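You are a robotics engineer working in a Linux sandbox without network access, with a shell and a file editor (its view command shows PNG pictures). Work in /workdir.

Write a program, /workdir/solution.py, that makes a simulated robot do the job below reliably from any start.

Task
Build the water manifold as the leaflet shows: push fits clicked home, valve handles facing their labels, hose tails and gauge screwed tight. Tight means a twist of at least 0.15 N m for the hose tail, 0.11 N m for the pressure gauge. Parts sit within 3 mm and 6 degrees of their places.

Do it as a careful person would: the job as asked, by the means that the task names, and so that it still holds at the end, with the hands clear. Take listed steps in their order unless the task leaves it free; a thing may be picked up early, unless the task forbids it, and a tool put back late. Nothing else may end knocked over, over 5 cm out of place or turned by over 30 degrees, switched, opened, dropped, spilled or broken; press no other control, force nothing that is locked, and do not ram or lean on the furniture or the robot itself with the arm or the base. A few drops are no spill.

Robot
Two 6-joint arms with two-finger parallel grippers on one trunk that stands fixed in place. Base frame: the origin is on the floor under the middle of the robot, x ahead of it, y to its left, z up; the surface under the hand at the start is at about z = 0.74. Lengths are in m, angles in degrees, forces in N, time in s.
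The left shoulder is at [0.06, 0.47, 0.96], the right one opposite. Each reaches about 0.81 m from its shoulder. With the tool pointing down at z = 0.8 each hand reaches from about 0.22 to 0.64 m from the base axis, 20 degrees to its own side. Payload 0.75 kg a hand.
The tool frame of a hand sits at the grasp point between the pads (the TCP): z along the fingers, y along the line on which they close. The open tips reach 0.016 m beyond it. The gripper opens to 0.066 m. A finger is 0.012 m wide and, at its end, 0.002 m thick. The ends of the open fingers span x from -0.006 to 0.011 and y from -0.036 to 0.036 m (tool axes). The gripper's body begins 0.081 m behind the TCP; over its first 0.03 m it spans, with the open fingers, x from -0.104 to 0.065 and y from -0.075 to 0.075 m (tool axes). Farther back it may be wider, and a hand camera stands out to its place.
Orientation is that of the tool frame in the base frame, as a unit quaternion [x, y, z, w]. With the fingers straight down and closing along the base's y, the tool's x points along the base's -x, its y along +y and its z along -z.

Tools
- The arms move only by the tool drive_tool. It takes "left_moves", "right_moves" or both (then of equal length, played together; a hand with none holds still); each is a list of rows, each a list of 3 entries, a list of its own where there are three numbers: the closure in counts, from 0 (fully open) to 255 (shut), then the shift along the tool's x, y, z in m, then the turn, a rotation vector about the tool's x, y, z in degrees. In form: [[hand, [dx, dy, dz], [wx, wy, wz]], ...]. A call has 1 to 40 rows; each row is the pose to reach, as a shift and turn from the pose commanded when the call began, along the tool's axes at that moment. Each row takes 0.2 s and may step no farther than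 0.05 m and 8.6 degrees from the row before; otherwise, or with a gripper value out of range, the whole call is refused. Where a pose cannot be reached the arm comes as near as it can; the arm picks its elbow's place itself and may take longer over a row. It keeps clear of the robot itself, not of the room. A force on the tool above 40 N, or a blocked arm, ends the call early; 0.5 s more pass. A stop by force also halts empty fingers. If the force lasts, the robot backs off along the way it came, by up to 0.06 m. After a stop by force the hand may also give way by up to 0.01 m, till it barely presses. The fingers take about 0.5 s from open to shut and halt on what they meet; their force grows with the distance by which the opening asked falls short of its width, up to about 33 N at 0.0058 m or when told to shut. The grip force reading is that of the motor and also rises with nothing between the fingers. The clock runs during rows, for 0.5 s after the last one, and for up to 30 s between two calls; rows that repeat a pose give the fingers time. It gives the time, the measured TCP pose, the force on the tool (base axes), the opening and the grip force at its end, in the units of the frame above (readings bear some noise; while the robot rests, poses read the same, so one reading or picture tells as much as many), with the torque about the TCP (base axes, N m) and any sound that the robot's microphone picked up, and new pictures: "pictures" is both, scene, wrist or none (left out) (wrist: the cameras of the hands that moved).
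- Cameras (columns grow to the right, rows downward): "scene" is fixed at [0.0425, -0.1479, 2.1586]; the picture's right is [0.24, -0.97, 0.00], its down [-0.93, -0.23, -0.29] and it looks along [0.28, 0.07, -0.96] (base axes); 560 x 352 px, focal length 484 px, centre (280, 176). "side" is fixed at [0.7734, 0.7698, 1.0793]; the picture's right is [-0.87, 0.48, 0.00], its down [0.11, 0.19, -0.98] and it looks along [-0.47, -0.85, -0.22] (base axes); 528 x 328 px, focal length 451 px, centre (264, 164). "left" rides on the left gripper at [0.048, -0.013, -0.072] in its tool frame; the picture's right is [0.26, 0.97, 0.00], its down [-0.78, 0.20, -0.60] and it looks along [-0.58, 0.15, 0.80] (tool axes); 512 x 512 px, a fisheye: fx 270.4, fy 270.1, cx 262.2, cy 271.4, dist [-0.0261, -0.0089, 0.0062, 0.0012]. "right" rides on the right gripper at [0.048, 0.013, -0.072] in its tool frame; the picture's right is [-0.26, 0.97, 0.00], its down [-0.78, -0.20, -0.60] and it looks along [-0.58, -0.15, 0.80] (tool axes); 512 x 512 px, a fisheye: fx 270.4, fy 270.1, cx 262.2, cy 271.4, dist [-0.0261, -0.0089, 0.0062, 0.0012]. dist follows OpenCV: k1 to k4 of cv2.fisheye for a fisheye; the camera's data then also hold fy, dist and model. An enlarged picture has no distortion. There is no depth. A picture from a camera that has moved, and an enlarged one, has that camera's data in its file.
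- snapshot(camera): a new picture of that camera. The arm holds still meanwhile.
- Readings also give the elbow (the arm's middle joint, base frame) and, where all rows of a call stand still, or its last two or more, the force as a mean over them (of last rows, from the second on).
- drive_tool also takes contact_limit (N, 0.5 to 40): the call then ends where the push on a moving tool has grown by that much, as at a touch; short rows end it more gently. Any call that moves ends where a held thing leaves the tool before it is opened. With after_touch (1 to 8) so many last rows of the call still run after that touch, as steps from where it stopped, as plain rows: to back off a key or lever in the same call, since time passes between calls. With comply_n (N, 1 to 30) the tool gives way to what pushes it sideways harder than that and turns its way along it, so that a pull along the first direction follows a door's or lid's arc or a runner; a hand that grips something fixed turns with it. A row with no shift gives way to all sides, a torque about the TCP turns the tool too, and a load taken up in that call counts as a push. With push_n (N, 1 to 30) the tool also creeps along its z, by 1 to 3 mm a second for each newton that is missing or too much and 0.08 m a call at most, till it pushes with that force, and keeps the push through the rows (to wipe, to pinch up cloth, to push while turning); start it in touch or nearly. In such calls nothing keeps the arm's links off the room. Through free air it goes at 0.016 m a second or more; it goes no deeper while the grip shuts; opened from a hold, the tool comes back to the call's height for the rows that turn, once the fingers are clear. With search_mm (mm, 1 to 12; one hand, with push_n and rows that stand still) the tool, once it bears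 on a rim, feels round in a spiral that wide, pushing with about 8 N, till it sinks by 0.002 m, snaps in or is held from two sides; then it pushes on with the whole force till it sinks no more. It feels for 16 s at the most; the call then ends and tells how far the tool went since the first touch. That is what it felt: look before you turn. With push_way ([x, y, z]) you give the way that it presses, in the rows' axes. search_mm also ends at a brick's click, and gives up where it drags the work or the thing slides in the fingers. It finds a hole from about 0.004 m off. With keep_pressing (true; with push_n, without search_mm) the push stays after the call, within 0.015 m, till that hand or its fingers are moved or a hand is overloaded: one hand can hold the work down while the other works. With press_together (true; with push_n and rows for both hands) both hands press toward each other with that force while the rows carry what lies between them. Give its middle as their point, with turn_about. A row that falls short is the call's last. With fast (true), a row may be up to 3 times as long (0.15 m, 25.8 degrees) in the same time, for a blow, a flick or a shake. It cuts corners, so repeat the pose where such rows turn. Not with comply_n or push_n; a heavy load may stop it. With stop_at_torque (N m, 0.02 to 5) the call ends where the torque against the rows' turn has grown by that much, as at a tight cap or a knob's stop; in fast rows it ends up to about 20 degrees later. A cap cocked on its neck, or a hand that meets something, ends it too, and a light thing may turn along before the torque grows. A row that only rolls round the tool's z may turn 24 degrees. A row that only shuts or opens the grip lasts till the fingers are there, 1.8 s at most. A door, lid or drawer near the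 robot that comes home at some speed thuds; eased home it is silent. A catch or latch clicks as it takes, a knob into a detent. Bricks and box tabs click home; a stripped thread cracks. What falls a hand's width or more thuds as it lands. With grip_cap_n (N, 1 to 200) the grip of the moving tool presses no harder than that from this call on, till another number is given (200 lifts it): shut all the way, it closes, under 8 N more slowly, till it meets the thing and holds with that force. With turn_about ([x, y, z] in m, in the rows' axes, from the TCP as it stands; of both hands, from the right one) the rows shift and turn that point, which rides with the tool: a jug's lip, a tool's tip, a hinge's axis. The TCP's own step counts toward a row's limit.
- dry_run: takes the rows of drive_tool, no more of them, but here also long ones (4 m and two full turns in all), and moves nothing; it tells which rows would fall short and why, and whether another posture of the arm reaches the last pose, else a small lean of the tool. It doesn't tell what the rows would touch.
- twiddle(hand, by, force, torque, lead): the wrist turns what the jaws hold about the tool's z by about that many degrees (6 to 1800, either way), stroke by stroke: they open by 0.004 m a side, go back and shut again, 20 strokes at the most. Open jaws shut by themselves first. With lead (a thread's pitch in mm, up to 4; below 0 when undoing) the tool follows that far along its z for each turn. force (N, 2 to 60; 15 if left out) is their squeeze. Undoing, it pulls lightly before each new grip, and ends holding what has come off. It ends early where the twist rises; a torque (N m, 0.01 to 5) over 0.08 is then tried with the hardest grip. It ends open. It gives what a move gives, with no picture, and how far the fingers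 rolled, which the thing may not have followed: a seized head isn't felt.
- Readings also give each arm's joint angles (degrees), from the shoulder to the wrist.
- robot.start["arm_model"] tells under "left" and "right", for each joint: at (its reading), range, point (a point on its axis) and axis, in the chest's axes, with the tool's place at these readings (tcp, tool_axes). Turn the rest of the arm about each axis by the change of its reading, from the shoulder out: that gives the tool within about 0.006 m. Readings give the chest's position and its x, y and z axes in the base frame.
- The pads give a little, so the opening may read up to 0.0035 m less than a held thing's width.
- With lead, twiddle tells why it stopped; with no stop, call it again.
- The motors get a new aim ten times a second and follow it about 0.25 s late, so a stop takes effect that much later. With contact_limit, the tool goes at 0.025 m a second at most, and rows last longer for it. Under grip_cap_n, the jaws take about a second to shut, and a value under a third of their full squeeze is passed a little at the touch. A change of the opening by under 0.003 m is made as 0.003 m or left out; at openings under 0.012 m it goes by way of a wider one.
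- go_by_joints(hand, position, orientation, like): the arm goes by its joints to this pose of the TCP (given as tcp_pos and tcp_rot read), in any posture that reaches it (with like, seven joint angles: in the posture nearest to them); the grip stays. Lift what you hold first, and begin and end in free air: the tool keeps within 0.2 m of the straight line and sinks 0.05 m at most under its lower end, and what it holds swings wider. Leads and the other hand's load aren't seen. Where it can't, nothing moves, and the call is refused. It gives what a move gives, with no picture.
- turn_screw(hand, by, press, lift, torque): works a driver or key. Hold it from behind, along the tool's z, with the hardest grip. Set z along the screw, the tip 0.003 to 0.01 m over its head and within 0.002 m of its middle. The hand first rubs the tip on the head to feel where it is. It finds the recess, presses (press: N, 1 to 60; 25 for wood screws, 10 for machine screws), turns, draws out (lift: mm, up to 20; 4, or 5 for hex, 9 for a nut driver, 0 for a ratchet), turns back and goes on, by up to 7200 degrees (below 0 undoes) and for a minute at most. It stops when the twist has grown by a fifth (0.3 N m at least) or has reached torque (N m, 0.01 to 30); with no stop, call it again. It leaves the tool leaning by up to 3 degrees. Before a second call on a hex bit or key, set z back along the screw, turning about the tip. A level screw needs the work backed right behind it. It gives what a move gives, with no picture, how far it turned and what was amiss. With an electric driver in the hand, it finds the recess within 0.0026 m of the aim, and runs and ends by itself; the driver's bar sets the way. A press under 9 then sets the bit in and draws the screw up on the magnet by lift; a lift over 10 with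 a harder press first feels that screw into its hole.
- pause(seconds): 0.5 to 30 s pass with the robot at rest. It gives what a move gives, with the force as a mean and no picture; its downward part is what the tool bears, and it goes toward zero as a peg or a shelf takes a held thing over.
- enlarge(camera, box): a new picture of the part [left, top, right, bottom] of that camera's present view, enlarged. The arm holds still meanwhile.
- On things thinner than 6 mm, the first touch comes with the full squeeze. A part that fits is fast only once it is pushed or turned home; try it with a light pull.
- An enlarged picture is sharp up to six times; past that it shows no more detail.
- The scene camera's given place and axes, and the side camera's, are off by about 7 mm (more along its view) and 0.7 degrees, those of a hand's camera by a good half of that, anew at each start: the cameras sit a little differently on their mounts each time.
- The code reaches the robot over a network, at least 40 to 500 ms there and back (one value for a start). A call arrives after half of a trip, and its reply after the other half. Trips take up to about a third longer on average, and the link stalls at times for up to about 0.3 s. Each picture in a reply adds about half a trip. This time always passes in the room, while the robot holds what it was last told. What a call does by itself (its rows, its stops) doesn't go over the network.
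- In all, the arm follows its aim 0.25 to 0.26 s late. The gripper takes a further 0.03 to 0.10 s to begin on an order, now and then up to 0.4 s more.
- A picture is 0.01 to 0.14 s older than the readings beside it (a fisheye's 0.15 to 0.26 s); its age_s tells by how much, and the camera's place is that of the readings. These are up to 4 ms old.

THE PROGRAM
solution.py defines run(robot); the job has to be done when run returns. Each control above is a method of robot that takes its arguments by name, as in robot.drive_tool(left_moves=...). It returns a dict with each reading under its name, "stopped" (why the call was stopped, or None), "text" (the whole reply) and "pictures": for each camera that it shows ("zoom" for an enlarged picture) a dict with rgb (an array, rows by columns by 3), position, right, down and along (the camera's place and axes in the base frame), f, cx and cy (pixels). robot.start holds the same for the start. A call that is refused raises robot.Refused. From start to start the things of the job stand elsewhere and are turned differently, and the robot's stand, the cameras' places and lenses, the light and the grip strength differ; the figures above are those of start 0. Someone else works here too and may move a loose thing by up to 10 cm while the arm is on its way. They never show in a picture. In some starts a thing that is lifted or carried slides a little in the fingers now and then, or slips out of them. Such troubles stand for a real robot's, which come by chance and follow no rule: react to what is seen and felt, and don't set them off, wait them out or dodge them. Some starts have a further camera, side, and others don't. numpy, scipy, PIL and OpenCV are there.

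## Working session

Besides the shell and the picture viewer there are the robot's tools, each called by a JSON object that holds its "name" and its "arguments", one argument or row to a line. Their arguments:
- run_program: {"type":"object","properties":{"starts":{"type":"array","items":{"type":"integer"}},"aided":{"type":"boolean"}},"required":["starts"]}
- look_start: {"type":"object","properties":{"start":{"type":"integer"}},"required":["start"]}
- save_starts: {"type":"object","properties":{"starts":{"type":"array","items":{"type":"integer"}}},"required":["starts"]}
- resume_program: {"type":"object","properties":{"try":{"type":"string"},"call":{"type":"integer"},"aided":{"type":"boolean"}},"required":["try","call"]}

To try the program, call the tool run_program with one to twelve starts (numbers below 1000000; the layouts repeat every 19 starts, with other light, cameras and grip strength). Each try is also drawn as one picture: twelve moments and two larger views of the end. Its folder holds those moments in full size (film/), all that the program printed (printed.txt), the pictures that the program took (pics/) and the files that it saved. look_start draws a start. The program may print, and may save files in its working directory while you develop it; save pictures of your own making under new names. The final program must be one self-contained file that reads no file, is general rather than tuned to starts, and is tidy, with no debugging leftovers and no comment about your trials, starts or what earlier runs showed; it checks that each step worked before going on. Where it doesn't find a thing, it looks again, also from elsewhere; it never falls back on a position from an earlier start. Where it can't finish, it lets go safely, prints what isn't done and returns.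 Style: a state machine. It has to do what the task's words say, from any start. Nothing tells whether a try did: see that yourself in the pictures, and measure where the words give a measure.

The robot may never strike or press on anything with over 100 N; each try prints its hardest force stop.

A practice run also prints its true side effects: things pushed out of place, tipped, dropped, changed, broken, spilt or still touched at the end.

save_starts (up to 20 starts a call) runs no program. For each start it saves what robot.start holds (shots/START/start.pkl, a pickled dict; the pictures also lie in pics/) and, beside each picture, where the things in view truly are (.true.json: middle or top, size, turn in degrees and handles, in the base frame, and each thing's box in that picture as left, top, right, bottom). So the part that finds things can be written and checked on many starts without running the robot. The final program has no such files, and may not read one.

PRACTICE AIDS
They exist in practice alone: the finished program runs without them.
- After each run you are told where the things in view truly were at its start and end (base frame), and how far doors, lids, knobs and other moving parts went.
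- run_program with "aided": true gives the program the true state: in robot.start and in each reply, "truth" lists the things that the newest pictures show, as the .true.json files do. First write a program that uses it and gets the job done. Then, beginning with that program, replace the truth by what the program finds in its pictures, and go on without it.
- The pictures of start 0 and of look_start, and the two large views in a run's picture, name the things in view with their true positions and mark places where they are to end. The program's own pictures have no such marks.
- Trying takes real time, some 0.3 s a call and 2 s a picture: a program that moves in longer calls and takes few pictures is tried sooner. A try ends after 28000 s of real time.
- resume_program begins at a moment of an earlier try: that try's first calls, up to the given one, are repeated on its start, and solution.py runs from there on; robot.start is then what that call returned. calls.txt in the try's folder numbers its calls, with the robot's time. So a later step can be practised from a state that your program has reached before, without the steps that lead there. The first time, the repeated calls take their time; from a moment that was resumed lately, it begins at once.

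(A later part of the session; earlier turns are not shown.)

```bash
cd /workdir && cat src/70_hands.py
```

```text
# ------------------------------------------------------------------------------------ looking
PARKED = np.array([84.0, -40, 128, 0, 88, 0])
LEAST_SHARE, GOOD_SHARE = 0.35, 0.6         # of a part's edges, for it to count as seen, and as seen beyond doubt


class Eyes:
    """Measures through the cameras of the hands, and keeps track of what a hand holds."""

    def __init__(self, robot, plan):
        self.robot, self.plan, self.arms = robot, plan, plan.arms
        self.held = self.in_hand = None     # the part in a hand, and its pose in the tool's frame

    def find_mount(self, arm):
        """Where the hand camera really sits, from where it sees the open finger tips.

        The brighter of two pictures, pixel by pixel, leaves little but the fingers dark."""
        picture = dict(arm.grip(WIDEST, 200, hold=1, pictures='wrist')['pictures'][arm.side])
        if self.robot.start[arm.side + '_opening'] > WIDEST - MM and arm.side in self.robot.start['pictures']:
            picture['rgb'] = np.maximum(picture['rgb'], self.robot.start['pictures'][arm.side]['rgb'])
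        view = View(picture)
        stated = inv(view.stated) @ forward(arm.side, arm.q)
        tips = finger_solids(WIDEST, FINGER[:2], 0)
        starts = [search([view], tips, shift(z=k * 0.006) @ stated, spread(3, 0.1, inv(stated))) for k in range(-2, 3)]
        fits = [refine([view], tips, stated, spread(4, 0.3, inv(stated)), start=start) for start in starts]
        arm.mount = max(fits, key=lambda fit: fit.share).T
        log('mount', arm.side, [round(fit.share, 2) for fit in fits], show(inv(stated) @ arm.mount))  #dev

    def fixed(self, *spared):
        """The solids of the board, with the bodies of the parts that are fast on it."""
        return BOARD + [p.solids[0].moved(p.T) for p in self.plan.parts if p.state == 'fast' and p not in spared]

    def scenery(self, seen, *spared):
        """What a camera that sees the board at that pose may see besides the fixed solids."""
        parts = [p for p in self.plan.parts if p not in spared and p is not self.held]
        return [(TABLE, seen)] + [(p.solids[p.state == 'fast':], seen @ p.T) for p in parts]

    def around(self, arm, *spared):
        """The same for a hand's camera, with the fingers and what they hold."""
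        bodies = self.scenery(inv(arm.camera()), *spared) + [(finger_solids(arm.opening), arm.mount)]
        if self.held and self.held not in spared:
            bodies.append((self.held.solids, arm.mount @ self.in_hand))
        return bodies

    def evidence(self, arm, view, *spared):
        seen = inv(arm.camera())
        evidence = Evidence(view, seen, [(self.fixed(*spared) + TRIM, seen)] + self.around(arm, *spared), arm.tint)
        arm.tint = evidence.tint
        return evidence

    def fit(self, arm, view, part, T, doubt):
        """Fits a part that is expected at T on the board; gives its pose there and the fit."""
        seen = inv(arm.camera())
        fit = align([view], part.solids, seen @ T, doubt, self.around(arm, part) + [(self.fixed(part), seen)])
        return arm.camera() @ fit.T, fit

    def look(self, arm):
        """Takes a picture once the arm is at rest, and corrects the arm's calibration by the board in it."""
        if arm.side not in arm.reply.get('pictures', {}):
            arm.send([arm.command] * 2, pictures='wrist')
        view = View(arm.reply['pictures'][arm.side])
        doubt = 2 * arm.board_doubt() + spread(1.5, 0.5, arm.tool())
        at_hand = adjoint(inv(arm.tool())) @ doubt @ adjoint(inv(arm.tool())).T
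        unsure = np.trace(at_hand[:3, :3]) > (4.5 * MM) ** 2
        for method in (refine, align)[int(unsure):]:
            fit = method([view], self.fixed(), inv(arm.camera()), doubt, self.around(arm))
            log('    look', arm.side, method.__name__, round(fit.share, 2), round(fit.count), show(inv(arm.tool()) @ arm.camera() @ fit.T @ arm.tool()))  #dev
            if fit.share > 0.55 and fit.count > 60:
                arm.calibrate(fit)
                break
        return view

    def close_up(self, arm, view, points, margin):
        """An enlarged picture of some points on the board, with a margin around them."""
        seen = apply(inv(arm.camera()), np.reshape(points, (-1, 3)))
        uv, reach = view.project(seen), view.f * margin / norm(seen, axis=1)[:, None]
        low, high = (uv - reach).min(0), (uv + reach).max(0)
        half = np.clip((high - low).max() / 2, 45, 150)
        corner = np.clip((low + high) / 2 - half, 0, view.size - 2 * half)
        box = np.r_[corner, corner + 2 * half].round().astype(int).tolist()
        return View(self.robot.enlarge(camera=arm.side, box=box)['pictures']['zoom'])

    def locate(self, arm, part):
        """Corrects a resting part's pose by a close look, or forgets the part if it is not there."""
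        kind, view = part.kind, self.look(arm)
        for _ in range(3):
            before = part.middle
            close = self.evidence(arm, self.close_up(arm, view, before, kind.size + 0.015), part)
            guesses = [part.T, *part.others] + [kind.reversed(part.T)] * (kind.family == 'riser')
            poses, share = close.judge(kind, [guesses], 4)
            log('locate', kind.name, close.table, round(close.cover(kind, poses[0]), 2), show(inv(shift(*before)) @ poses[0] @ inv(part.T) @ shift(*before)))  #dev
            if share < GOOD_SHARE:
                options = [close.measure(kind, close.scan(kind, seed)) for seed in close.seeds(kind)[:2]]
                poses, share = close.judge(kind, [[poses[0]] + [found[0] for found, _ in options]], 2)
                log('  again', close.table, round(close.cover(kind, poses[0]), 2), show(inv(shift(*before)) @ poses[0] @ inv(part.T) @ shift(*before)))  #dev
            note_fit(self, arm, close.view, part, part.T, poses[0], share)  #dev
            if share < LEAST_SHARE or (close.cover(kind, poses[0]) < 0.05 and not part.is_aloft):
                break
            swapped = part.tried and poses[0][:3, 2] @ part.T[:3, 2] < 0
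            part.T, part.others = kind.reversed(poses[0]) if swapped else poses[0], ()
            tell(arm, part)  #dev
            if norm(part.middle - before) < 0.008:
                return
        self.plan.parts.remove(part)
        self.plan.mirages.append(part)
        raise Trouble(f'the {kind.name} is not where it was seen')

    def see_held(self, arm, view, mm, degrees):
        """Measures how the held part sits between the fingers; it may have slid there."""
        part, T = self.held, arm.tool() @ self.in_hand
        close, fits = self.close_up(arm, view, apply(T, part.kind.corners), 0.008), []
        for mm, degrees, discount in ((mm, degrees, 0), (6, 14, 0.06)):
            doubt = spread([mm, 0.5, mm], [1, degrees, 1], inv(self.in_hand))
            found, fit = self.fit(arm, close, part, T, doubt + spread(0, [0, 0, degrees * (not part.kind.is_round)]))
            log('held', part.kind.name, round(fit.share, 2), round(fit.count), show(inv(arm.tool()) @ found @ inv(self.in_hand)))  #dev
            fits.append((fit.share - discount, found))
            if fit.share > GOOD_SHARE + 0.1:
                break
        share, found = max(fits, key=lambda option: option[0])
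        note_fit(self, arm, close, part, T, found, share)  #dev
        if share < LEAST_SHARE:
            raise Trouble(f'the {part.kind.name} is not seen in the hand')
        self.in_hand = inv(arm.tool()) @ found

    def see_manifold(self, arm, view, point, reach=0.03):
        """How far from its nominal place this arm now finds a point of the manifold, and the close-up of it."""
        close = self.close_up(arm, view, point, reach)
        doubt = arm.board_doubt() + spread(0.7, 0.1, shift(*point))
        fit = refine([view, close], self.fixed(), inv(arm.camera()), doubt, self.around(arm), reaches=(6, 3))
        log('    shift', round(fit.share, 2), round(fit.count), ((apply(arm.camera() @ fit.T, point) - point) * 1000).round(1))  #dev
        if fit.share < LEAST_SHARE:
            raise Trouble('the manifold is not where it was seen')
        return shift(*apply(arm.camera() @ fit.T, point) - point), close

    def see_standing(self, arm, part, goal):
        """Measures a part that stands in or near its place; gives its pose and whether it showed beyond doubt."""
        kind = part.kind
        moved, close = self.see_manifold(arm, self.look(arm), part.middle, kind.size + 0.008)
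        T = moved @ upright_to(part.T, shift(*goal[:2, 3], part.T[2, 3]))
        evidence = self.evidence(arm, close, part)
        if not kind.is_round:
            T = T @ rz(max(np.arange(-180, 180, 6.0), key=lambda a: evidence.handle(kind, T @ rz(a)) - abs(a) / 400))
        options = [self.fit(arm, close, part, T, spread([1, 1, 2.5], [1.5, 1.5, 5]))]
        if kind is WASHER:
            askew = sorted((T @ wedged for wedged in WEDGED), key=lambda T: -evidence.ring(T)[0])[:5]
            options += [self.fit(arm, close, part, T, spread(1.5, 8, shift(*kind.middle))) for T in askew]
            log('  rings', [(round(fit.share, 2), *np.round(evidence.ring(T), 2)) for T, fit in options])  #dev
            options = [(T, fit) for T, fit in options if evidence.ring(T)[1] > 0.7]
        if not options:
            return None, False
        found, fit = max(options, key=lambda option: option[1].share + (kind is WASHER and evidence.ring(option[0])[0]))
        sure = fit.share > 0.55
        if not kind.is_round:
            sure = sure and fit.cov[5, 5] < rad(0.5) ** 2 and evidence.handle(kind, found) > 0.1
        log('  standing', kind.name, [round(fit.share, 2)], sure, 0 if kind.is_round else round(evidence.handle(kind, found), 2), show(inv(goal) @ inv(moved) @ found), deg(np.sqrt(fit.cov[5, 5])).round(2))  #dev
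        note_fit(self, arm, close, part, T, found, fit.share)  #dev
        tell(arm, part)  #dev
        return (inv(moved) @ found, sure) if fit.share > LEAST_SHARE else (None, False)


# ----------------------------------------------------------------------------------- handling
Stroke = collections.namedtuple('Stroke', 'arm axis tool width opening angle')


class Hands(Eyes):
    """Moves the arms among the parts, and the parts with them."""

    def __init__(self, robot, plan):
        super().__init__(robot, plan)
        self.width = self.taken_at = None   # of the grip on the held part

    def travel(self, arm, q):
        """Takes an arm to joint angles by a free path, with the other arm out of the way."""
        if not np.isfinite(q).all():
            raise Trouble(f'the {arm.side} arm cannot reach there')
        if q is not PARKED:
            self.park(*(other for other in self.arms if other is not arm))
        for stop in self.plan.path(arm, q, [part_spheres(self.held.kind, self.in_hand)] if self.held else []):
            if self.held:
                arm.glide(stop)
            else:
                arm.go(stop)

    def park(self, *arms):
        for arm in arms:
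            if np.abs(arm.q - PARKED).max() > 5:
                self.travel(arm, PARKED)

    def go_and_look(self, arms, target, azimuth, lean, distance):
        """Points the best placed of the arms' cameras at a target; gives that arm and its view."""
        views = [self.plan.viewpoint(arm, target, azimuth, lean, distance) for arm in arms]
        (cost, q), arm = min(zip(views, arms), key=lambda option: option[0][0])
        if np.isinf(cost):
            return None, None
        self.travel(arm, q)
        if arm.mount is None:
            self.find_mount(arm)
        return arm, self.look(arm)

    def approach(self, arm, tool, q, opening):
        """Brings the open fingers before a grip."""
        self.travel(arm, arm.joints(backed_off(tool), q[4] < 0))
        arm.grip(opening, 200, hold=1, pictures='wrist')

    @staticmethod
    def reach(arm, tool):
        """Moves the open fingers in around a part."""
        arm.line(tool @ shift(z=-0.03))
        arm.line(tool, pace=0.005, wrench=np.zeros(6), contact_limit=20)
        if norm(arm.tool()[:3, 3] - tool[:3, 3]) > 0.007:
            raise Trouble(f'something is in the way of the {arm.side} hand')
        miss = arm.settle(np.zeros(3), tool[:3, 3], 1.2 * MM, 0 if arm.reply['stopped'] else 2)
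        log('   reach miss', (miss * 1000).round(1), 'lean', angle_between(tool[:3, 2], [0, 0, -1]).round(), arm.q.round())  #dev

    @staticmethod
    def clasp(arm, kind, width):
        """Shuts the fingers on a part."""
        arm.grip(0, kind.squeeze, hold=1)
        if not -0.007 < arm.opening - width < 0.003:
            raise Trouble(f'the fingers did not close on the {kind.name}')

    @staticmethod
    def withdraw(arm, opening):
        """Opens the fingers and backs away along them."""
        arm.grip(opening, 200, hold=1)
        arm.line(backed_off(arm.tool()), pace=0.014, hold=2, pictures='wrist')

    def pick(self, arm, part, place, fitting):
        """Takes a part with a grip that suits the place it is bound for, and lifts it.

        Gives False if a close look shows that it lies otherwise, so that there is no such grip."""
        kind, near = part.kind, None
        for _ in range(5):
            grip = self.plan.grip(arm, part, place, fitting, near)
            if grip is None:
                return False
            tool, q, self.width, opening = grip
            if near is not None and np.abs(q - near).max() < 20:
                break
            self.approach(arm, tool, q, opening)
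            self.locate(arm, part)
            near = q
        else:
            raise Trouble(f'the {kind.name} looks different from each side')
        if abs(arm.opening - opening) > 2 * MM:
            arm.grip(opening)
        self.reach(arm, tool)
        self.clasp(arm, kind, self.width)
        log('pick', kind.name, arm.side, 'width', self.width, arm.opening, arm.reply[arm.side + '_finger_force'])  #dev
        self.held, self.in_hand, self.taken_at, part.state = part, inv(tool) @ part.T, (tool, q), 'held'
        if kind is WASHER:
            across, squash = self.in_hand[1, :3] * [1, 1, 0], 0.9 * max(1 - arm.opening / self.width, 0)
            part.solids = [WASHER.solids[0].moved(pose(np.eye(3) - squash * np.outer(across, across), (0, 0, 0)))]
        arm.line(lifted(arm.tool()), pace=0.015, hold=2, pictures='wrist')
        self.see_held(arm, self.look(arm), 3, 6)
        return True

    def carry(self, arm, place, height, fitting=False):
        """Brings the held part over a place; gives the tool's pose there and how wide to open."""
        cost, tool, q, opening = self.plan.placing(arm, self.held, self.in_hand, self.width, place, fitting)
        if np.isinf(cost):
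            raise Trouble(f'the {self.held.kind.name} cannot be held at its place')
        self.travel(arm, arm.joints(lifted(tool), q[4] < 0))
        arm.line(shift(z=height) @ tool, hold=2, pictures='wrist')
        return tool, opening

    def let_go(self, arm, opening, state, T):
        part = self.held
        part.T, part.state, part.solids, self.held = T, state, part.kind.solids, None
        self.withdraw(arm, opening)

    def lower(self, arm, T, opening):
        """Lets the held part down till it rests at T, and leaves it there."""
        low = shift(z=-0.3 * MM) @ T
        arm.line(low @ inv(self.in_hand), pace=0.005)
        miss = arm.settle(self.in_hand[:3, 3], low[:3, 3], MM, 2)
        log('set down', (miss * 1000).round(1), arm.force.round(1))  #dev
        self.let_go(arm, opening, 'loose', T)

    def set_down(self, arm, place):
        part = self.held
        tool, opening = self.carry(arm, place, 0.015)
        self.see_held(arm, self.look(arm), 1.5, 3)
        self.lower(arm, upright_to(tool @ self.in_hand, place), opening)
        self.locate(arm, part)

    def put_back(self, arm):
        """Returns the held part to where it was taken."""
        tool, q = self.taken_at
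        self.travel(arm, arm.joints(lifted(tool), q[4] < 0))
        corners = apply(tool @ self.in_hand, self.held.kind.corners)
        rise = np.clip((ground(corners[:, :2], -2 * MM) - corners[:, 2]).max(), 0, 0.02)
        self.lower(arm, shift(z=rise) @ tool @ self.in_hand, open_width(self.width, FINGER_GAPS[1]))

    def offer(self, arm, goal, height, carrier):
        """Holds the part over the mouth of its place, which lies so high over the goal and may be a carrier's.

        Gives the part's pose at the goal as this arm finds it, the mouth's offset and how wide to open there."""
        tool, opening = self.carry(arm, goal, height + 0.008, True)
        view = self.look(arm)
        self.see_held(arm, view, 1.5, 3)
        moved, close = self.see_manifold(arm, view, goal[:3, 3] + [0, 0, height - 0.012])
        aside = np.zeros(2)
        if carrier:
            socket = inv(carrier.T) @ shift(*carrier.T[:2, 3], SOCKET_TOP * MM)
            found, fit = self.fit(arm, close, carrier, moved @ carrier.T, spread(0.3, [1, 1, 0.5], socket))
            aside = (apply(found @ inv(carrier.T), carrier.mouth) - apply(moved, carrier.mouth))[:2] * (fit.share > 0.5)
            log('    carrier', round(fit.share, 2), (aside * 1000).round(1))  #dev
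        return upright_to(tool @ self.in_hand, moved @ goal), aside, opening

    def enter(self, arm, place, height, depth):
        """Lines the held part up so high over a place, and lowers it by the depth."""
        arm.line(shift(z=height + 0.003) @ place @ inv(self.in_hand), pace=0.004)
        arm.settle(self.in_hand[:3, 3], place[:3, 3] + [0, 0, height + 0.002], 0.8 * MM, 3)
        state(arm, self, place, 'offered')  #dev
        arm.line(shift(z=height - depth) @ place @ inv(self.in_hand), pace=0.003)
        state(arm, self, place, 'lowered')  #dev

    def height(self, arm, place):
        return (arm.tool() @ self.in_hand)[2, 3] - place[2, 3]

    @staticmethod
    def bearing_down(arm, axis, force):
        """The wrench about the TCP of a push down an upright axis."""
        return np.r_[0, 0, -force, np.cross(axis[:3, 3] - arm.tool()[:3, 3], [0, 0, -force])]

    def push(self, arm, place, force):
        """Pushes the held part a step down toward its place, with about that force."""
        tool = shift(z=self.height(arm, place) - 0.003) @ place @ inv(self.in_hand)
        arm.follow([arm.joints(tool)], hold=1, wrench=self.bearing_down(arm, place, force))
        state(arm, self, place, f'push {force}')  #dev
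        if arm.opening < self.width / 2 and 'snap' not in arm.heard:
            raise Trouble(f'the {self.held.kind.name} slipped out of the fingers')

    @staticmethod
    def ease(arm):
        """Takes the push off, and leaves the hand where it is."""
        arm.way *= 0.3
        arm.follow([arm.q], wrench=np.zeros(6))

    def take_standing(self, part, angle):
        """Puts open fingers around a part on the manifold, to turn it by the angle or a part of it."""
        stroke = self.plan.stroke(part, angle)
        if stroke is None:
            raise Trouble(f'no grip to turn the {part.kind.name}')
        arm, tool, q, width, opening, angle = stroke
        self.approach(arm, tool, q, opening)
        moved = self.see_manifold(arm, self.look(arm), part.middle - [0, 0, 0.012])[0]
        self.reach(arm, moved @ tool)
        log('  stroke', arm.side, 'width', width, 'angle', round(angle, 1))  #dev
        return Stroke(arm, moved @ part.T, moved @ tool, width, opening, angle)

    @staticmethod
    def swing(stroke, start, end, pace=6.5, **options):
        """Turns the hand about the stroke's axis from one angle to another; gives the angle reached."""
        arm, axis, tool = stroke[:3]
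        angles = np.linspace(start, end, int(abs(end - start) / pace) + 2)[1:]
        arm.follow(arm.joints(axis @ rz(angles) @ inv(axis) @ tool), **options)
        middle = (start + end) / 2
        return middle + wrap(heading((arm.tool() @ inv(tool))[:3, 0]) - middle)

    @staticmethod
    def moment(stroke):
        """The torque on the hand about the stroke's axis, as it reads with the joints' friction."""
        arm = stroke.arm
        return arm.torque[2] + np.cross(arm.tool()[:3, 3] - stroke.axis[:3, 3], arm.force)[2]

    def wrench_on(self, stroke, kind, angle, force, **options):
        """Grips, bears down, turns and lets go; gives the angle turned and the moment then (infinity at a stop)."""
        arm = stroke.arm
        self.clasp(arm, kind, stroke.width)
        for share in (0.5, 1) if force > 10 else ():
            stroke = stroke._replace(tool=shift(z=-0.5 * MM) @ stroke.tool)
            self.swing(stroke, 0, 0, hold=1, wrench=self.bearing_down(arm, stroke.axis, share * force))
        before = arm.torque[2], arm.force[2]  #dev
        turned = self.swing(stroke, 0, angle, wrench=self.bearing_down(arm, stroke.axis, force), **options)
        stopped = arm.reply['stopped']
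        log(f'  turned {turned:.1f} of {angle:.1f} F{force} {bool(stopped)} tz {before[0]:.2f} {arm.torque[2]:.2f} Fz {before[1]:.0f} {arm.force[2]:.0f}', show(inv(stroke.axis @ rz(turned)) @ arm.tool() @ inv(stroke.tool) @ stroke.axis), arm.opening)  #dev
        if stopped and 'torque' not in stopped:
            raise Trouble(f'the {arm.side} arm was {stopped}')
        moment = np.inf if stopped else self.moment(stroke)
        if not stopped:
            self.ease(arm)
        arm.grip(stroke.opening, 200, hold=1)
        return turned, moment
```

```bash
cd /workdir && cat src/60_survey.py; cat dev/log.py; cat build.py; cat dev/ed.py
```

```text
# ------------------------------------------------------------------- the view from overhead
TABLE_HEIGHT = 0.74
WORK_AREA = (-0.24, 0.26), (-0.52, 0.52)
DETAIL = 0.8 * MM       # the size of a pixel on the table, in the stitched picture


def find_board(view):
    """The board's pose in the frame of a fixed camera, or None."""
    fits = []
    for y, x in itertools.product((0, 0.06, -0.06, 0.12, -0.12, 0.18, -0.18), (0.49, 0.43, 0.55)):
        guess = inv(view.stated) @ shift(x, y, TABLE_HEIGHT)
        doubt = spread([25, 25, 6], [0.7, 0.7, 6])
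        fits.append(align([view], BOARD, guess, doubt, [(TABLE, guess)]))
        if fits[-1].share > 0.75:
            break
    best = max(fits, key=lambda fit: fit.share)
    return best.T if best.share > 0.5 else None


def level_board(view, seen):
    """The board's pose in the base frame, from its pose in a fixed camera's frame."""
    T = view.stated @ seen
    return shift(T[0, 3], T[1, 3], TABLE_HEIGHT) @ rz(heading(T[:3, 0]))


def stitched_view(robot, camera, view, seen, area=WORK_AREA):
    """A sharp view of an area of the board, put together from enlarged pictures.

    The middle one is taken first, so that the exposure suits the board."""
    scale = np.clip(norm(seen[:3, 3]) / view.f / DETAIL, 1.5, 5)
    grid = np.array(list(itertools.product(*(np.linspace(*r, 30) for r in area), (0.02,))))
    uv = view.project(apply(seen, grid))
    uv = uv[view.shows(uv, 0)]
    if not len(uv):
        return None
    low, high = np.maximum(uv.min(0) - 4, 0).astype(int), np.minimum(uv.max(0) + 5, view.size).astype(int)
    size = tuple(((high - low) * scale).astype(int))
    focal, centre = view.focal * scale, (view.centre - low) * scale
    canvas = np.zeros(size[::-1] + (3,), np.uint8)

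    def paste(tile, border):
        k = focal / tile.focal
        move = np.c_[np.diag(k), centre - 0.5 - (tile.centre - 0.5) * k]
        cv2.warpAffine(tile.rgb, move, size, canvas, cv2.INTER_LINEAR, border)

    paste(view, cv2.BORDER_REPLICATE)
    counts = np.ceil((high - low) * scale / view.size - 0.15).clip(1).astype(int)
    step = (high - low) / counts
    middles = low + step * (np.array(list(itertools.product(*map(range, counts)))) + 0.5)
    for middle in sorted(middles, key=lambda middle: norm(middle - uv.mean(0))):
        if (np.abs(uv - middle) < step / 2).all(1).sum() > 2:
            half = view.size * ((step + 4) / view.size).max() / 2
            corner = np.clip(middle - half, 0, view.size - 2 * half)
            reply = robot.enlarge(camera=camera, box=np.r_[corner, corner + 2 * half].round().astype(int).tolist())
            paste(View(reply['pictures']['zoom']), cv2.BORDER_TRANSPARENT)
    right, down, along, position = view.stated[:3].T
    return View(dict(rgb=canvas, f=focal[0], fy=focal[1], cx=centre[0], cy=centre[1],
                     right=right, down=down, along=along, position=position))


# ------------------------------------------------------------------------- finding loose parts
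DRAB = [MAT[m] for m in ('table', 'board', 'wood', 'white', 'grey', 'shade', 'black', 'steel', 'paper', 'mesh')]
MARGINS = (-1.5 * MM, 2 * MM, -4.5 * MM)      # a part close to a step may rest beside it or on its edge


def distinct(kind, poses):
    """Those of the poses that differ from the ones before them."""
    kept = []
    for T in poses:
        if all(norm(apply(T, kind.corners) - apply(other, kind.corners), axis=1).max() > 3 * MM for other in kept):
            kept.append(T)
    return kept


def rest_doubt(kind, T, mm):
    """How a resting part may differ from its pose: mostly by a shift and a turn on the ground."""
    doubt = spread([mm, mm, 1], [3, 3, 8], inv(T) @ shift(*apply(T, kind.middle)))
    return doubt + spread(0, [0, 0, 6 * (not kind.is_round)])


def likelihood(looks, material, tint):
    """The logarithm of how likely pixels are to show a material, lit, in shadow or in glare, through that tint."""
    *rgb, hue, brightness = list(COLOURS.values())[material]
    best, seldom = np.float32(1), 1.7 if material in (MAT['table'], MAT['board']) else 1
    gain = np.exp((10 * tint[2] - tint[0] - tint[1]) / 3 + np.array([tint[0], 0, tint[1]]))
    for light, glare, rarity in ((1, 0, 0), (0.7, 0, 0.7), (0.45, 0, 1.4), (0.28, 0, 2), (1, 50, 1.4), (1, 100, 2)):
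        widths = np.array([hue / (1 + glare / 70) + 0.05 * (1 - light)] * 2 + [brightness], np.float32)
        colour = (np.minimum(np.multiply(rgb, light) + glare, 255) + 12) * gain - 12
        d = (looks - features(colour if material in DRAB else np.minimum(colour, 255))) / widths
        cost = 0.5 * np.einsum('...k,...k', d, d) + np.float32(np.log(widths.prod()) + rarity * seldom)
        best = np.maximum(best, -cost)
    return best


class Evidence:
    """For each cell of a view and each material: does it show that rather than the known bodies (-1 to 1)?

    The camera's tint is taken from the board; where little of that shows, an earlier one is used."""

    def __init__(self, view, seen, bodies, tint=None):
        self.view, self.seen, self.bodies = view, seen, bodies
        self.step = max(1, int(2.2 * MM * view.f / abs(inv(seen)[2, 3])))
        rows, columns = np.mgrid[:view.size[1]:self.step, :view.size[0]:self.step]
        uv = np.stack([columns, rows], -1) + 0.5
        self.rays = view.rays(uv)
        depth, behind, _ = cast(bodies, self.rays.reshape(-1, 3))
        behind = behind.reshape(rows.shape)
        looks = view.smooth(0.8)[1][rows, columns]
        self.open = view.shows(uv, 2 * self.step) & (behind != MAT['finger'])
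        mapped, plain = self.open & (behind != MAT['unknown']), self.open & (behind == MAT['board'])
        ample = plain.sum() > 0.15 * mapped.sum()
        self.tint = np.median((looks - LOOKS[behind])[plain if ample else mapped], 0) if ample or tint is None else tint
        self.points = apply(inv(seen), self.rays * np.minimum(depth, 9).reshape(rows.shape + (1,)))
        likely = np.array([likelihood(looks, material, self.tint) for material in MAT.values()])
        known = np.where(behind == MAT['unknown'], likely[DRAB].max(0), 1)
        for material in np.unique(behind):
            near = cv2.dilate((behind == material).astype(np.uint8), np.ones((3, 3), np.uint8))
            known = np.maximum(known, near * likely[material])
        bright = view.smooth(0.8)[1][..., 2]
        rough = cv2.GaussianBlur(np.hypot(*np.gradient(bright)), (0, 0), self.step)[rows, columns]
        even = cv2.erode((behind == MAT['table']).astype(np.uint8), np.ones((5, 5), np.uint8))
        known += even * np.clip(2 - rough * self.step / 0.011, -4, 2)
        rival = np.maximum(likely.max(0) - likely - 1, 0)
        gain = np.minimum(np.tanh((likely - known) / 2), 1 - np.tanh(rival / 5))
        self.gain = np.where(self.open, gain - 0.15, -0.15).astype(np.float32)

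    def cells(self, points, materials):
        """Where the evidence for these materials at these points of the board lies in the flat table."""
        _, height, width = self.gain.shape
        column, row = np.moveaxis(self.view.project(apply(self.seen, points)) / self.step + 0.25, -1, 0).astype(int)
        return (materials * height + row.clip(0, height - 1)) * width + column.clip(0, width - 1)

    def explain(self, solids, T):
        """Takes what a body hides out of the evidence."""
        hidden = np.isfinite(cast([(solids, self.seen @ T)], self.rays.reshape(-1, 3))[0]).reshape(self.open.shape)
        self.gain[:, hidden] = np.minimum(self.gain[:, hidden], -0.15)
        self.open = self.open & ~hidden
        self.bodies = self.bodies + [(solids, self.seen @ T)]

    def leaflet(self):
        """The leaflet's pose, from where paper gives way to table."""
        (_, side), across = np.array(LEAFLET[1]) * MM, np.linspace(-1, 1, 30)
        face = [(0, y * side, z) for y in 0.97 * across for z in (0.004, 0.01)]
        face += [(0, s * (side - d), z) for s in (-1, 1) for d in (0.005, 0.015) for z in np.linspace(0.01, 0.1, 8)]
        around = [(0, y * side, z) for y in 0.97 * across for z in (-0.006, -0.012)]
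        around += [(0, s * (side + d), z) for s in (-1, 1) for d in (0.005, 0.015) for z in np.linspace(0.01, 0.1, 8)]
        signs = np.repeat([1, -1], len(face))
        best = np.array([0.2, 0, 0])
        for reach, n in (((0.08, 0.24, 18), 21), ((0.012, 0.03, 3), 9)):
            trials = best + np.array(list(itertools.product(*(np.linspace(-r, r, n) for r in reach))))
            poses = shift(trials[:, 0], trials[:, 1]) @ rz(trials[:, 2]) @ ry(LEAFLET_LEAN)
            points = np.einsum('nij,kj->nki', poses[:, :3, :3], face + around) + poses[:, None, :3, 3]
            score = self.gain.flat[self.cells(points, MAT['paper'])] @ signs
            best, T = trials[score.argmax()], poses[score.argmax()]
        return T

    def seeds(self, kind):
        """Points around which the materials of a kind show."""
        pixels = kind.size * self.view.f / abs(inv(self.seen)[2, 3]) / self.step
        blobs, presence = {}, 0
        for rest in kind.rests:
            _, materials, weights = kind.template(self.seen @ rest)
            shares, product = np.bincount(materials, weights) / weights.sum(), 1
            for material in np.flatnonzero(shares > 0.05):
                if material not in blobs:
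                    near, around = (cv2.GaussianBlur(self.gain[material].clip(0) ** 2, (0, 0), k * pixels)
                                    for k in (0.4, 1.2))
                    blobs[material] = (near - around).clip(0) + 0.003
                product = product * blobs[material] ** shares[material]
            presence = np.maximum(presence, product * (1 - 5 * kind.rarity(rest)))
        for (low, high), values in zip(WORK_AREA, np.moveaxis(self.points, -1, 0)):
            presence *= (values > low - 0.05) & (values < high + 0.05)
        seeds = []
        while len(seeds) < 8 + 2 * kind.count and presence.max() > 0.01:
            row, column = np.unravel_index(presence.argmax(), presence.shape)
            seeds.append(self.points[row, column])
            cv2.circle(presence, (int(column), int(row)), int(pixels), 0, -1)
        return seeds

    def level(self, point, height):
        """The point at that height on the line of sight through a point."""
        eye = inv(self.seen)[:3, 3]
        return eye + (point - eye) * (height - eye[2]) / (point[2] - eye[2])

    def score(self, kind, T):
        points, materials, weights = kind.template(self.seen @ T)
        return self.gain.flat[self.cells(apply(T, points), materials)] @ weights

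    def cover(self, kind, T):
        return self.score(kind, T) / kind.template(self.seen @ T)[2].sum()

    def handle(self, kind, T):
        """How well a valve's handle shows at that pose (-1 to 1); one behind the body counts neither way."""
        points, materials, weights = kind.template(self.seen @ T)
        i = materials == kind.solids[1].mat
        return self.gain.flat[self.cells(apply(T, points[i]), materials[i])] @ weights[i] / 900

    def ring(self, T):
        """How well a washer's ring shows at that pose, before any background: a score, and the share that is black."""
        points, materials, weights = WASHER.template(self.seen @ T)
        points = apply(self.seen @ T, points)
        i = (materials == MAT['black']) & (cast(self.bodies, unit(points))[0] > norm(points, axis=1) - 2 * MM)
        red, _, bright = lookup(self.view.smooth(1.2)[1], self.view.project(points)).T
        black = weights @ (i & (red < 0.22 + max(self.tint[0], 0)) & (bright < 1.38))
        return (3 * black - 2 * weights @ i) / 1000, black / max(weights @ i, 40)

    def hides(self, kind, T):
        """The share of a part that lies behind the known bodies or outside the picture."""
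        points = apply(self.seen @ T, kind.template(self.seen @ T)[0])
        behind = cast(self.bodies, unit(points))[0] < norm(points, axis=1) - 4 * MM
        return np.mean(behind | ~self.view.shows(self.view.project(points)))

    def scan(self, kind, seed):
        """For each way to rest, the best pose of a part near a seed, by falling score."""
        grid = np.mgrid[-6:7, -6:7].reshape(2, -1).T * max(kind.size / 12, 2 * MM)
        offsets, options = np.c_[grid, 0 * grid[:, 0]], []
        for rest in kind.rests:
            middle = self.level(seed, seed[2].clip(0, PLATE_TOP * MM) + apply(rest, kind.middle)[2])
            moves = self.cells(middle + offsets, 0) - self.cells(middle, 0)
            scores = []
            for yaw in AZIMUTHS[:1 if kind.is_round and abs(rest[2, 2]) > 0.99 else None]:
                T = shift(*middle) @ rz(yaw) @ pose(rest[:3, :3], (0, 0, 0)) @ shift(*-kind.middle)
                points, materials, weights = kind.template(self.seen @ T)
                found = self.gain.take(self.cells(apply(T, points), materials) + moves[:, None], mode='clip') @ weights
                scores.append((found.max(), shift(*offsets[found.argmax()]) @ T))
            options += sorted(scores, key=lambda option: -option[0])[:1]
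        return sorted(options, key=lambda option: -option[0])

    def lay(self, kind, T, margin):
        """The pose at rest that looks like T from this camera."""
        middle = apply(T, kind.middle)
        for _ in range(3):
            rest = at_rest(kind, T, margin)
            T = shift(*self.level(middle, apply(rest, kind.middle)[2]) - apply(T, kind.middle)) @ T
        return at_rest(kind, T, margin)

    def judge(self, kind, guesses, mm):
        """Fits guesses, each a list of variants, to the edges; gives the likely poses and the best share of edges."""
        fits = []
        for variants in guesses:
            for k, T in enumerate(distinct(kind, variants)):
                fit = align([self.view], kind.solids, self.seen @ T, rest_doubt(kind, T, mm), self.bodies)
                T = tidy(kind, inv(self.seen) @ fit.T)
                fits.append((fit.share + self.cover(kind, T) - 0.02 * k - kind.rarity(T), T, fit.share))
        fits.sort(key=lambda fit: -fit[0])
        self.table = [(round(w, 2), round(s, 2)) for w, _, s in fits]  #dev
        return distinct(kind, [T for worth, T, _ in fits if worth > fits[0][0] - 0.25])[:5], fits[0][2]

    def measure(self, kind, options):
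        """Judges the best poses of a scan."""
        guesses = [T for score, T in options if score >= options[0][0] - 0.3 * abs(options[0][0])][:3]
        guesses += [kind.reversed(T) for T in guesses if kind.family == 'riser']
        return self.judge(kind, [[self.lay(kind, T, margin) for margin in MARGINS] for T in guesses], 2)

    def parts(self, wanted, mirages=()):
        """Finds loose parts of the wanted kinds (one entry for each part), the most evident first.

        Mirages are parts that a close look has not borne out; what was one twice is passed over."""
        wanted, found = list(wanted), []
        queue = [(np.inf, kind, seed, None) for kind in dict.fromkeys(wanted) for seed in self.seeds(kind)]
        while queue:
            queue.sort(key=lambda entry: entry[0])
            _, kind, seed, measured = queue.pop()
            if kind not in wanted:
                continue
            if measured is None:
                options = self.scan(kind, seed)
                worth, T = options[0]
                if self.cover(kind, T) < 0.12:
                    continue
                if not queue or worth >= queue[-1][0]:
                    measured = self.measure(kind, options)
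            if measured is not None:
                (T, *_), share = measured
                worth, cover = self.score(kind, T) * share ** 2, self.cover(kind, T)
                middle = apply(T, kind.middle)
                refuted = sum(part.kind is kind and norm(part.middle - middle) < 0.015 for part in mirages)
                if cover < 0.12 or share < 0.5 or refuted > 1 or middle[0] < TABLE_EDGE * MM:
                    continue
                if not queue or worth >= queue[-1][0]:
                    log('  found', kind.name, round(worth), round(share, 2), round(cover, 2), (apply(T, kind.middle) * 1000).round())  #dev
                    wanted.remove(kind)
                    found.append(Part(kind, *measured[0]))
                    self.explain(kind.solids, T)
                    continue
            queue.append((worth, kind, seed, measured))
        return found
import sys,pickle,time,traceback
sys.path.insert(0,'/workdir/dev')
LOG=open('log.txt','w'); CLOCK=[0.0]; CALLS=[]; DEV={}
def log(*a): print(f'{CLOCK[0]:6.1f}',*a,file=LOG,flush=True)
def show(T):
    d=untwist(T); return f'{(d[:3]*1000).round(1)} {deg(d[3:]).round(1)}'
np.set_printoptions(suppress=True,linewidth=200,precision=3,legacy="1.25")
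_take=Arm.take
def take(arm,reply):
    r=_take(arm,reply); CLOCK[0]=reply.get('t',CLOCK[0])
    if reply.get('stopped') and 'torque grew' not in reply['stopped']: log('STOP',reply['stopped'])
    for line in reply.get('text','').splitlines():
        if line.startswith('heard') or not line.startswith(('t:','left_','right_','chest','truth','stopped')) and line.strip() and 'joints allow' not in line: log('  TEXT',line[:200])
    CALLS.append((CLOCK[0],arm.side,getattr(arm,'command',None),arm.q,arm.force,arm.torque,arm.opening))
    return r
Arm.take=take
def state(arm,H,goal,t):
    T=arm.tool()@H.in_hand; log('   ',t,show(inv(shift(*goal[:3,3]))@T@inv(goal)@shift(*goal[:3,3])),'F',arm.force.round(1),'T',arm.torque.round(2))
def tell(arm,part,what=''):
    tr=arm.reply.get('truth') or []
    for x in tr:
        if x['name']=='manifold pipe': DEV['B']=shift(x['centre'][0],x['centre'][1],0.74)@rz(wrap(2*(x['yaw']+90))/2)
    if not tr or 'B' not in DEV: return
    for x in tr:
        c=apply(inv(DEV['B']),x['centre'])
        if 'manifold' not in x['name'] and norm((c-part.middle)*[1,1,0.3])<0.02: what+=f" | {x['name'].split()[-1]} {(c*1000).round()} y{x['yaw']+90:.0f} t{x.get('tilt')}"
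    log('  truth',what,'mine',(part.middle*1000).round())
FITS=[]
def note_fit(H,arm,view,part,T,T2,share):
    if share<0.55 and len(FITS)<24:
        import truth
        seen=inv(arm.camera()); o=H.around(arm,part)+[(H.fixed(part),seen)]
        FITS.append(truth.label(truth.draw(view,[(part.solids,seen@T,(255,0,0)),(part.solids,seen@T2,(0,255,0))],o,gamma=0.6),f'{CLOCK[0]:.0f} {part.kind.name} {share:.2f}'))
def dump_world(plan,name,**more):
    pickle.dump(dict(parts=[(p.kind.name,p.T,p.state) for p in plan.parts],leaflet=[(b.frame,b.half) for b in plan.leaflet],arms=[(a.side,a.q,a.board,a.offsets,a.opening,a.mount) for a in plan.arms],**more),open(f'{name}{CLOCK[0]:.0f}.pkl','wb'))
_path=Planner.path
def path_(plan,arm,goal,load=()):
    t=time.process_time()
    try: r=_path(plan,arm,goal,load)
    except Trouble: dump_world(plan,'path',side=arm.side,goal=goal,load=load); raise
    if load or len(r)>2: log('    path',len(r),'top',arm.tool(r)[:,2,3].max().round(2),round(time.process_time()-t,1))
    return r
Planner.path=path_
_recover=Builder.recover
def recover(b): dump_world(b.plan,'trouble',in_hand=b.hands.in_hand); return _recover(b)
Builder.recover=recover
class Counted:
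    """counts the calls, so that a checkpoint knows where to resume"""
    def __init__(self,robot): self._r=robot; self.start=robot.start; self.Refused=robot.Refused; self.n=0
    def __getattr__(self,name):
        f=getattr(self._r,name)
        def g(**k): r=f(**k); self.n+=1; return r
        return g
_choose=Builder.choose
def choose(b):
    done=sum(s.done for s in b.slots)
    if done>=DEV.get('stop',99): return b.finish
    if done!=DEV.get('done') and all(a.mount is not None for a in b.arms):
        DEV['done']=done; P=b.plan.parts
        st=dict(parts=[(p.kind.name,p.T,p.state,p.others) for p in P],slots=[(P.index(s.part) if s.part else None,s.done,s.turned) for s in b.slots],
            arms=[{k:v for k,v in vars(a).items() if k not in('robot','reply')} for a in b.arms],leaflet=[(x.frame,x.half) for x in b.plan.leaflet],sightings=b.sightings,
            start={k:v for k,v in b.robot.start.items()},B=DEV.get('B'),n=b.robot.n)
        st['start']['pictures']={k:{} for k in st['start']['pictures']}
        pickle.dump(st,open(f'ck{done}.pkl','wb')); log('CHECKPOINT',done,'call',b.robot.n)
    return _choose(b)
Builder.choose=choose
def resumed(robot,path):
    path,*stop=path.split(); DEV['stop']=int((stop+[99])[0])
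    st=pickle.load(open(path,'rb')); now=robot.pause(seconds=0.5); robot.start=dict(st['start']); robot.n+=st['n']; b=Builder(robot); own={k.name:k for k in KINDS}
    for n,T,state,others in st['parts']: p=Part(own[n],T,*others); p.state=state; b.plan.parts.append(p)
    for s,(i,done,turned) in zip(b.slots,st['slots']): s.part,s.done,s.turned=None if i is None else b.plan.parts[i],done,turned
    for a,v in zip(b.arms,st['arms']): vars(a).update(v); a.take(now)
    b.plan.leaflet=[Block(f,h) for f,h in st['leaflet']]; b.sightings=st['sightings']; b.start=b.choose; b.vetted=set(b.loose())
    if st['B'] is not None: DEV['B']=st['B']
    return b
def run(robot):
    import truth,os
    t0=time.process_time(); w0=time.time(); robot=Counted(robot)
    for x in robot.start.get('truth') or []:
        if x['name']=='manifold pipe': DEV['B']=shift(x['centre'][0],x['centre'][1],0.74)
    try: (resumed(robot,open('/workdir/dev/RESUME').read().strip()) if robot.start.get('t',1)>1 else Builder(robot)).run()
    except Exception: log(traceback.format_exc()); print(traceback.format_exc()[-600:])
    log('cpu',round(time.process_time()-t0),'wall',round(time.time()-w0))
    pickle.dump(CALLS,open('calls.pkl','wb'))
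    if FITS: truth.sheet(FITS,4,'fits.png',0.6)
"""build.py [extra.py ...]: joins src/*.py into dev/sol.py; with extras (or 'final') also into solution.py. 'final' drops the lines marked #dev"""
import glob,sys
s='\n\n\n'.join(open(f).read().strip('\n') for f in sorted(glob.glob('/workdir/src/[0-9]*.py')))+'\n'
open('/workdir/dev/sol.py','w').write(s+'\ndef log(*a): pass\n')
if sys.argv[1:]==['final']:
    open('/workdir/solution.py','w').write(''.join(l for l in s.splitlines(True) if not l.rstrip().endswith('#dev')))
elif sys.argv[1:]:
    open('/workdir/solution.py','w').write(s+''.join('\n\n'+open(f).read() for f in sys.argv[1:]))
def sub(path,old,new,count=1):
    path='/workdir/src/'+path if '/' not in path else path
    s=open(path).read(); assert s.count(old)>=1,(path,old); open(path,'w').write(s.replace(old,new,count))
def between(path,a,b,new):
    path='/workdir/src/'+path if '/' not in path else path
    s=open(path).read(); i=s.index(a); j=s.index(b,i) if b else len(s); open(path,'w').write(s[:i]+new+s[j:])
G,SH,F,M,A,P,S,H,B='00_geometry.py 10_shapes.py 20_fitting.py 30_models.py 40_arm.py 50_planning.py 60_survey.py 70_hands.py 80_builder.py'.split()
```

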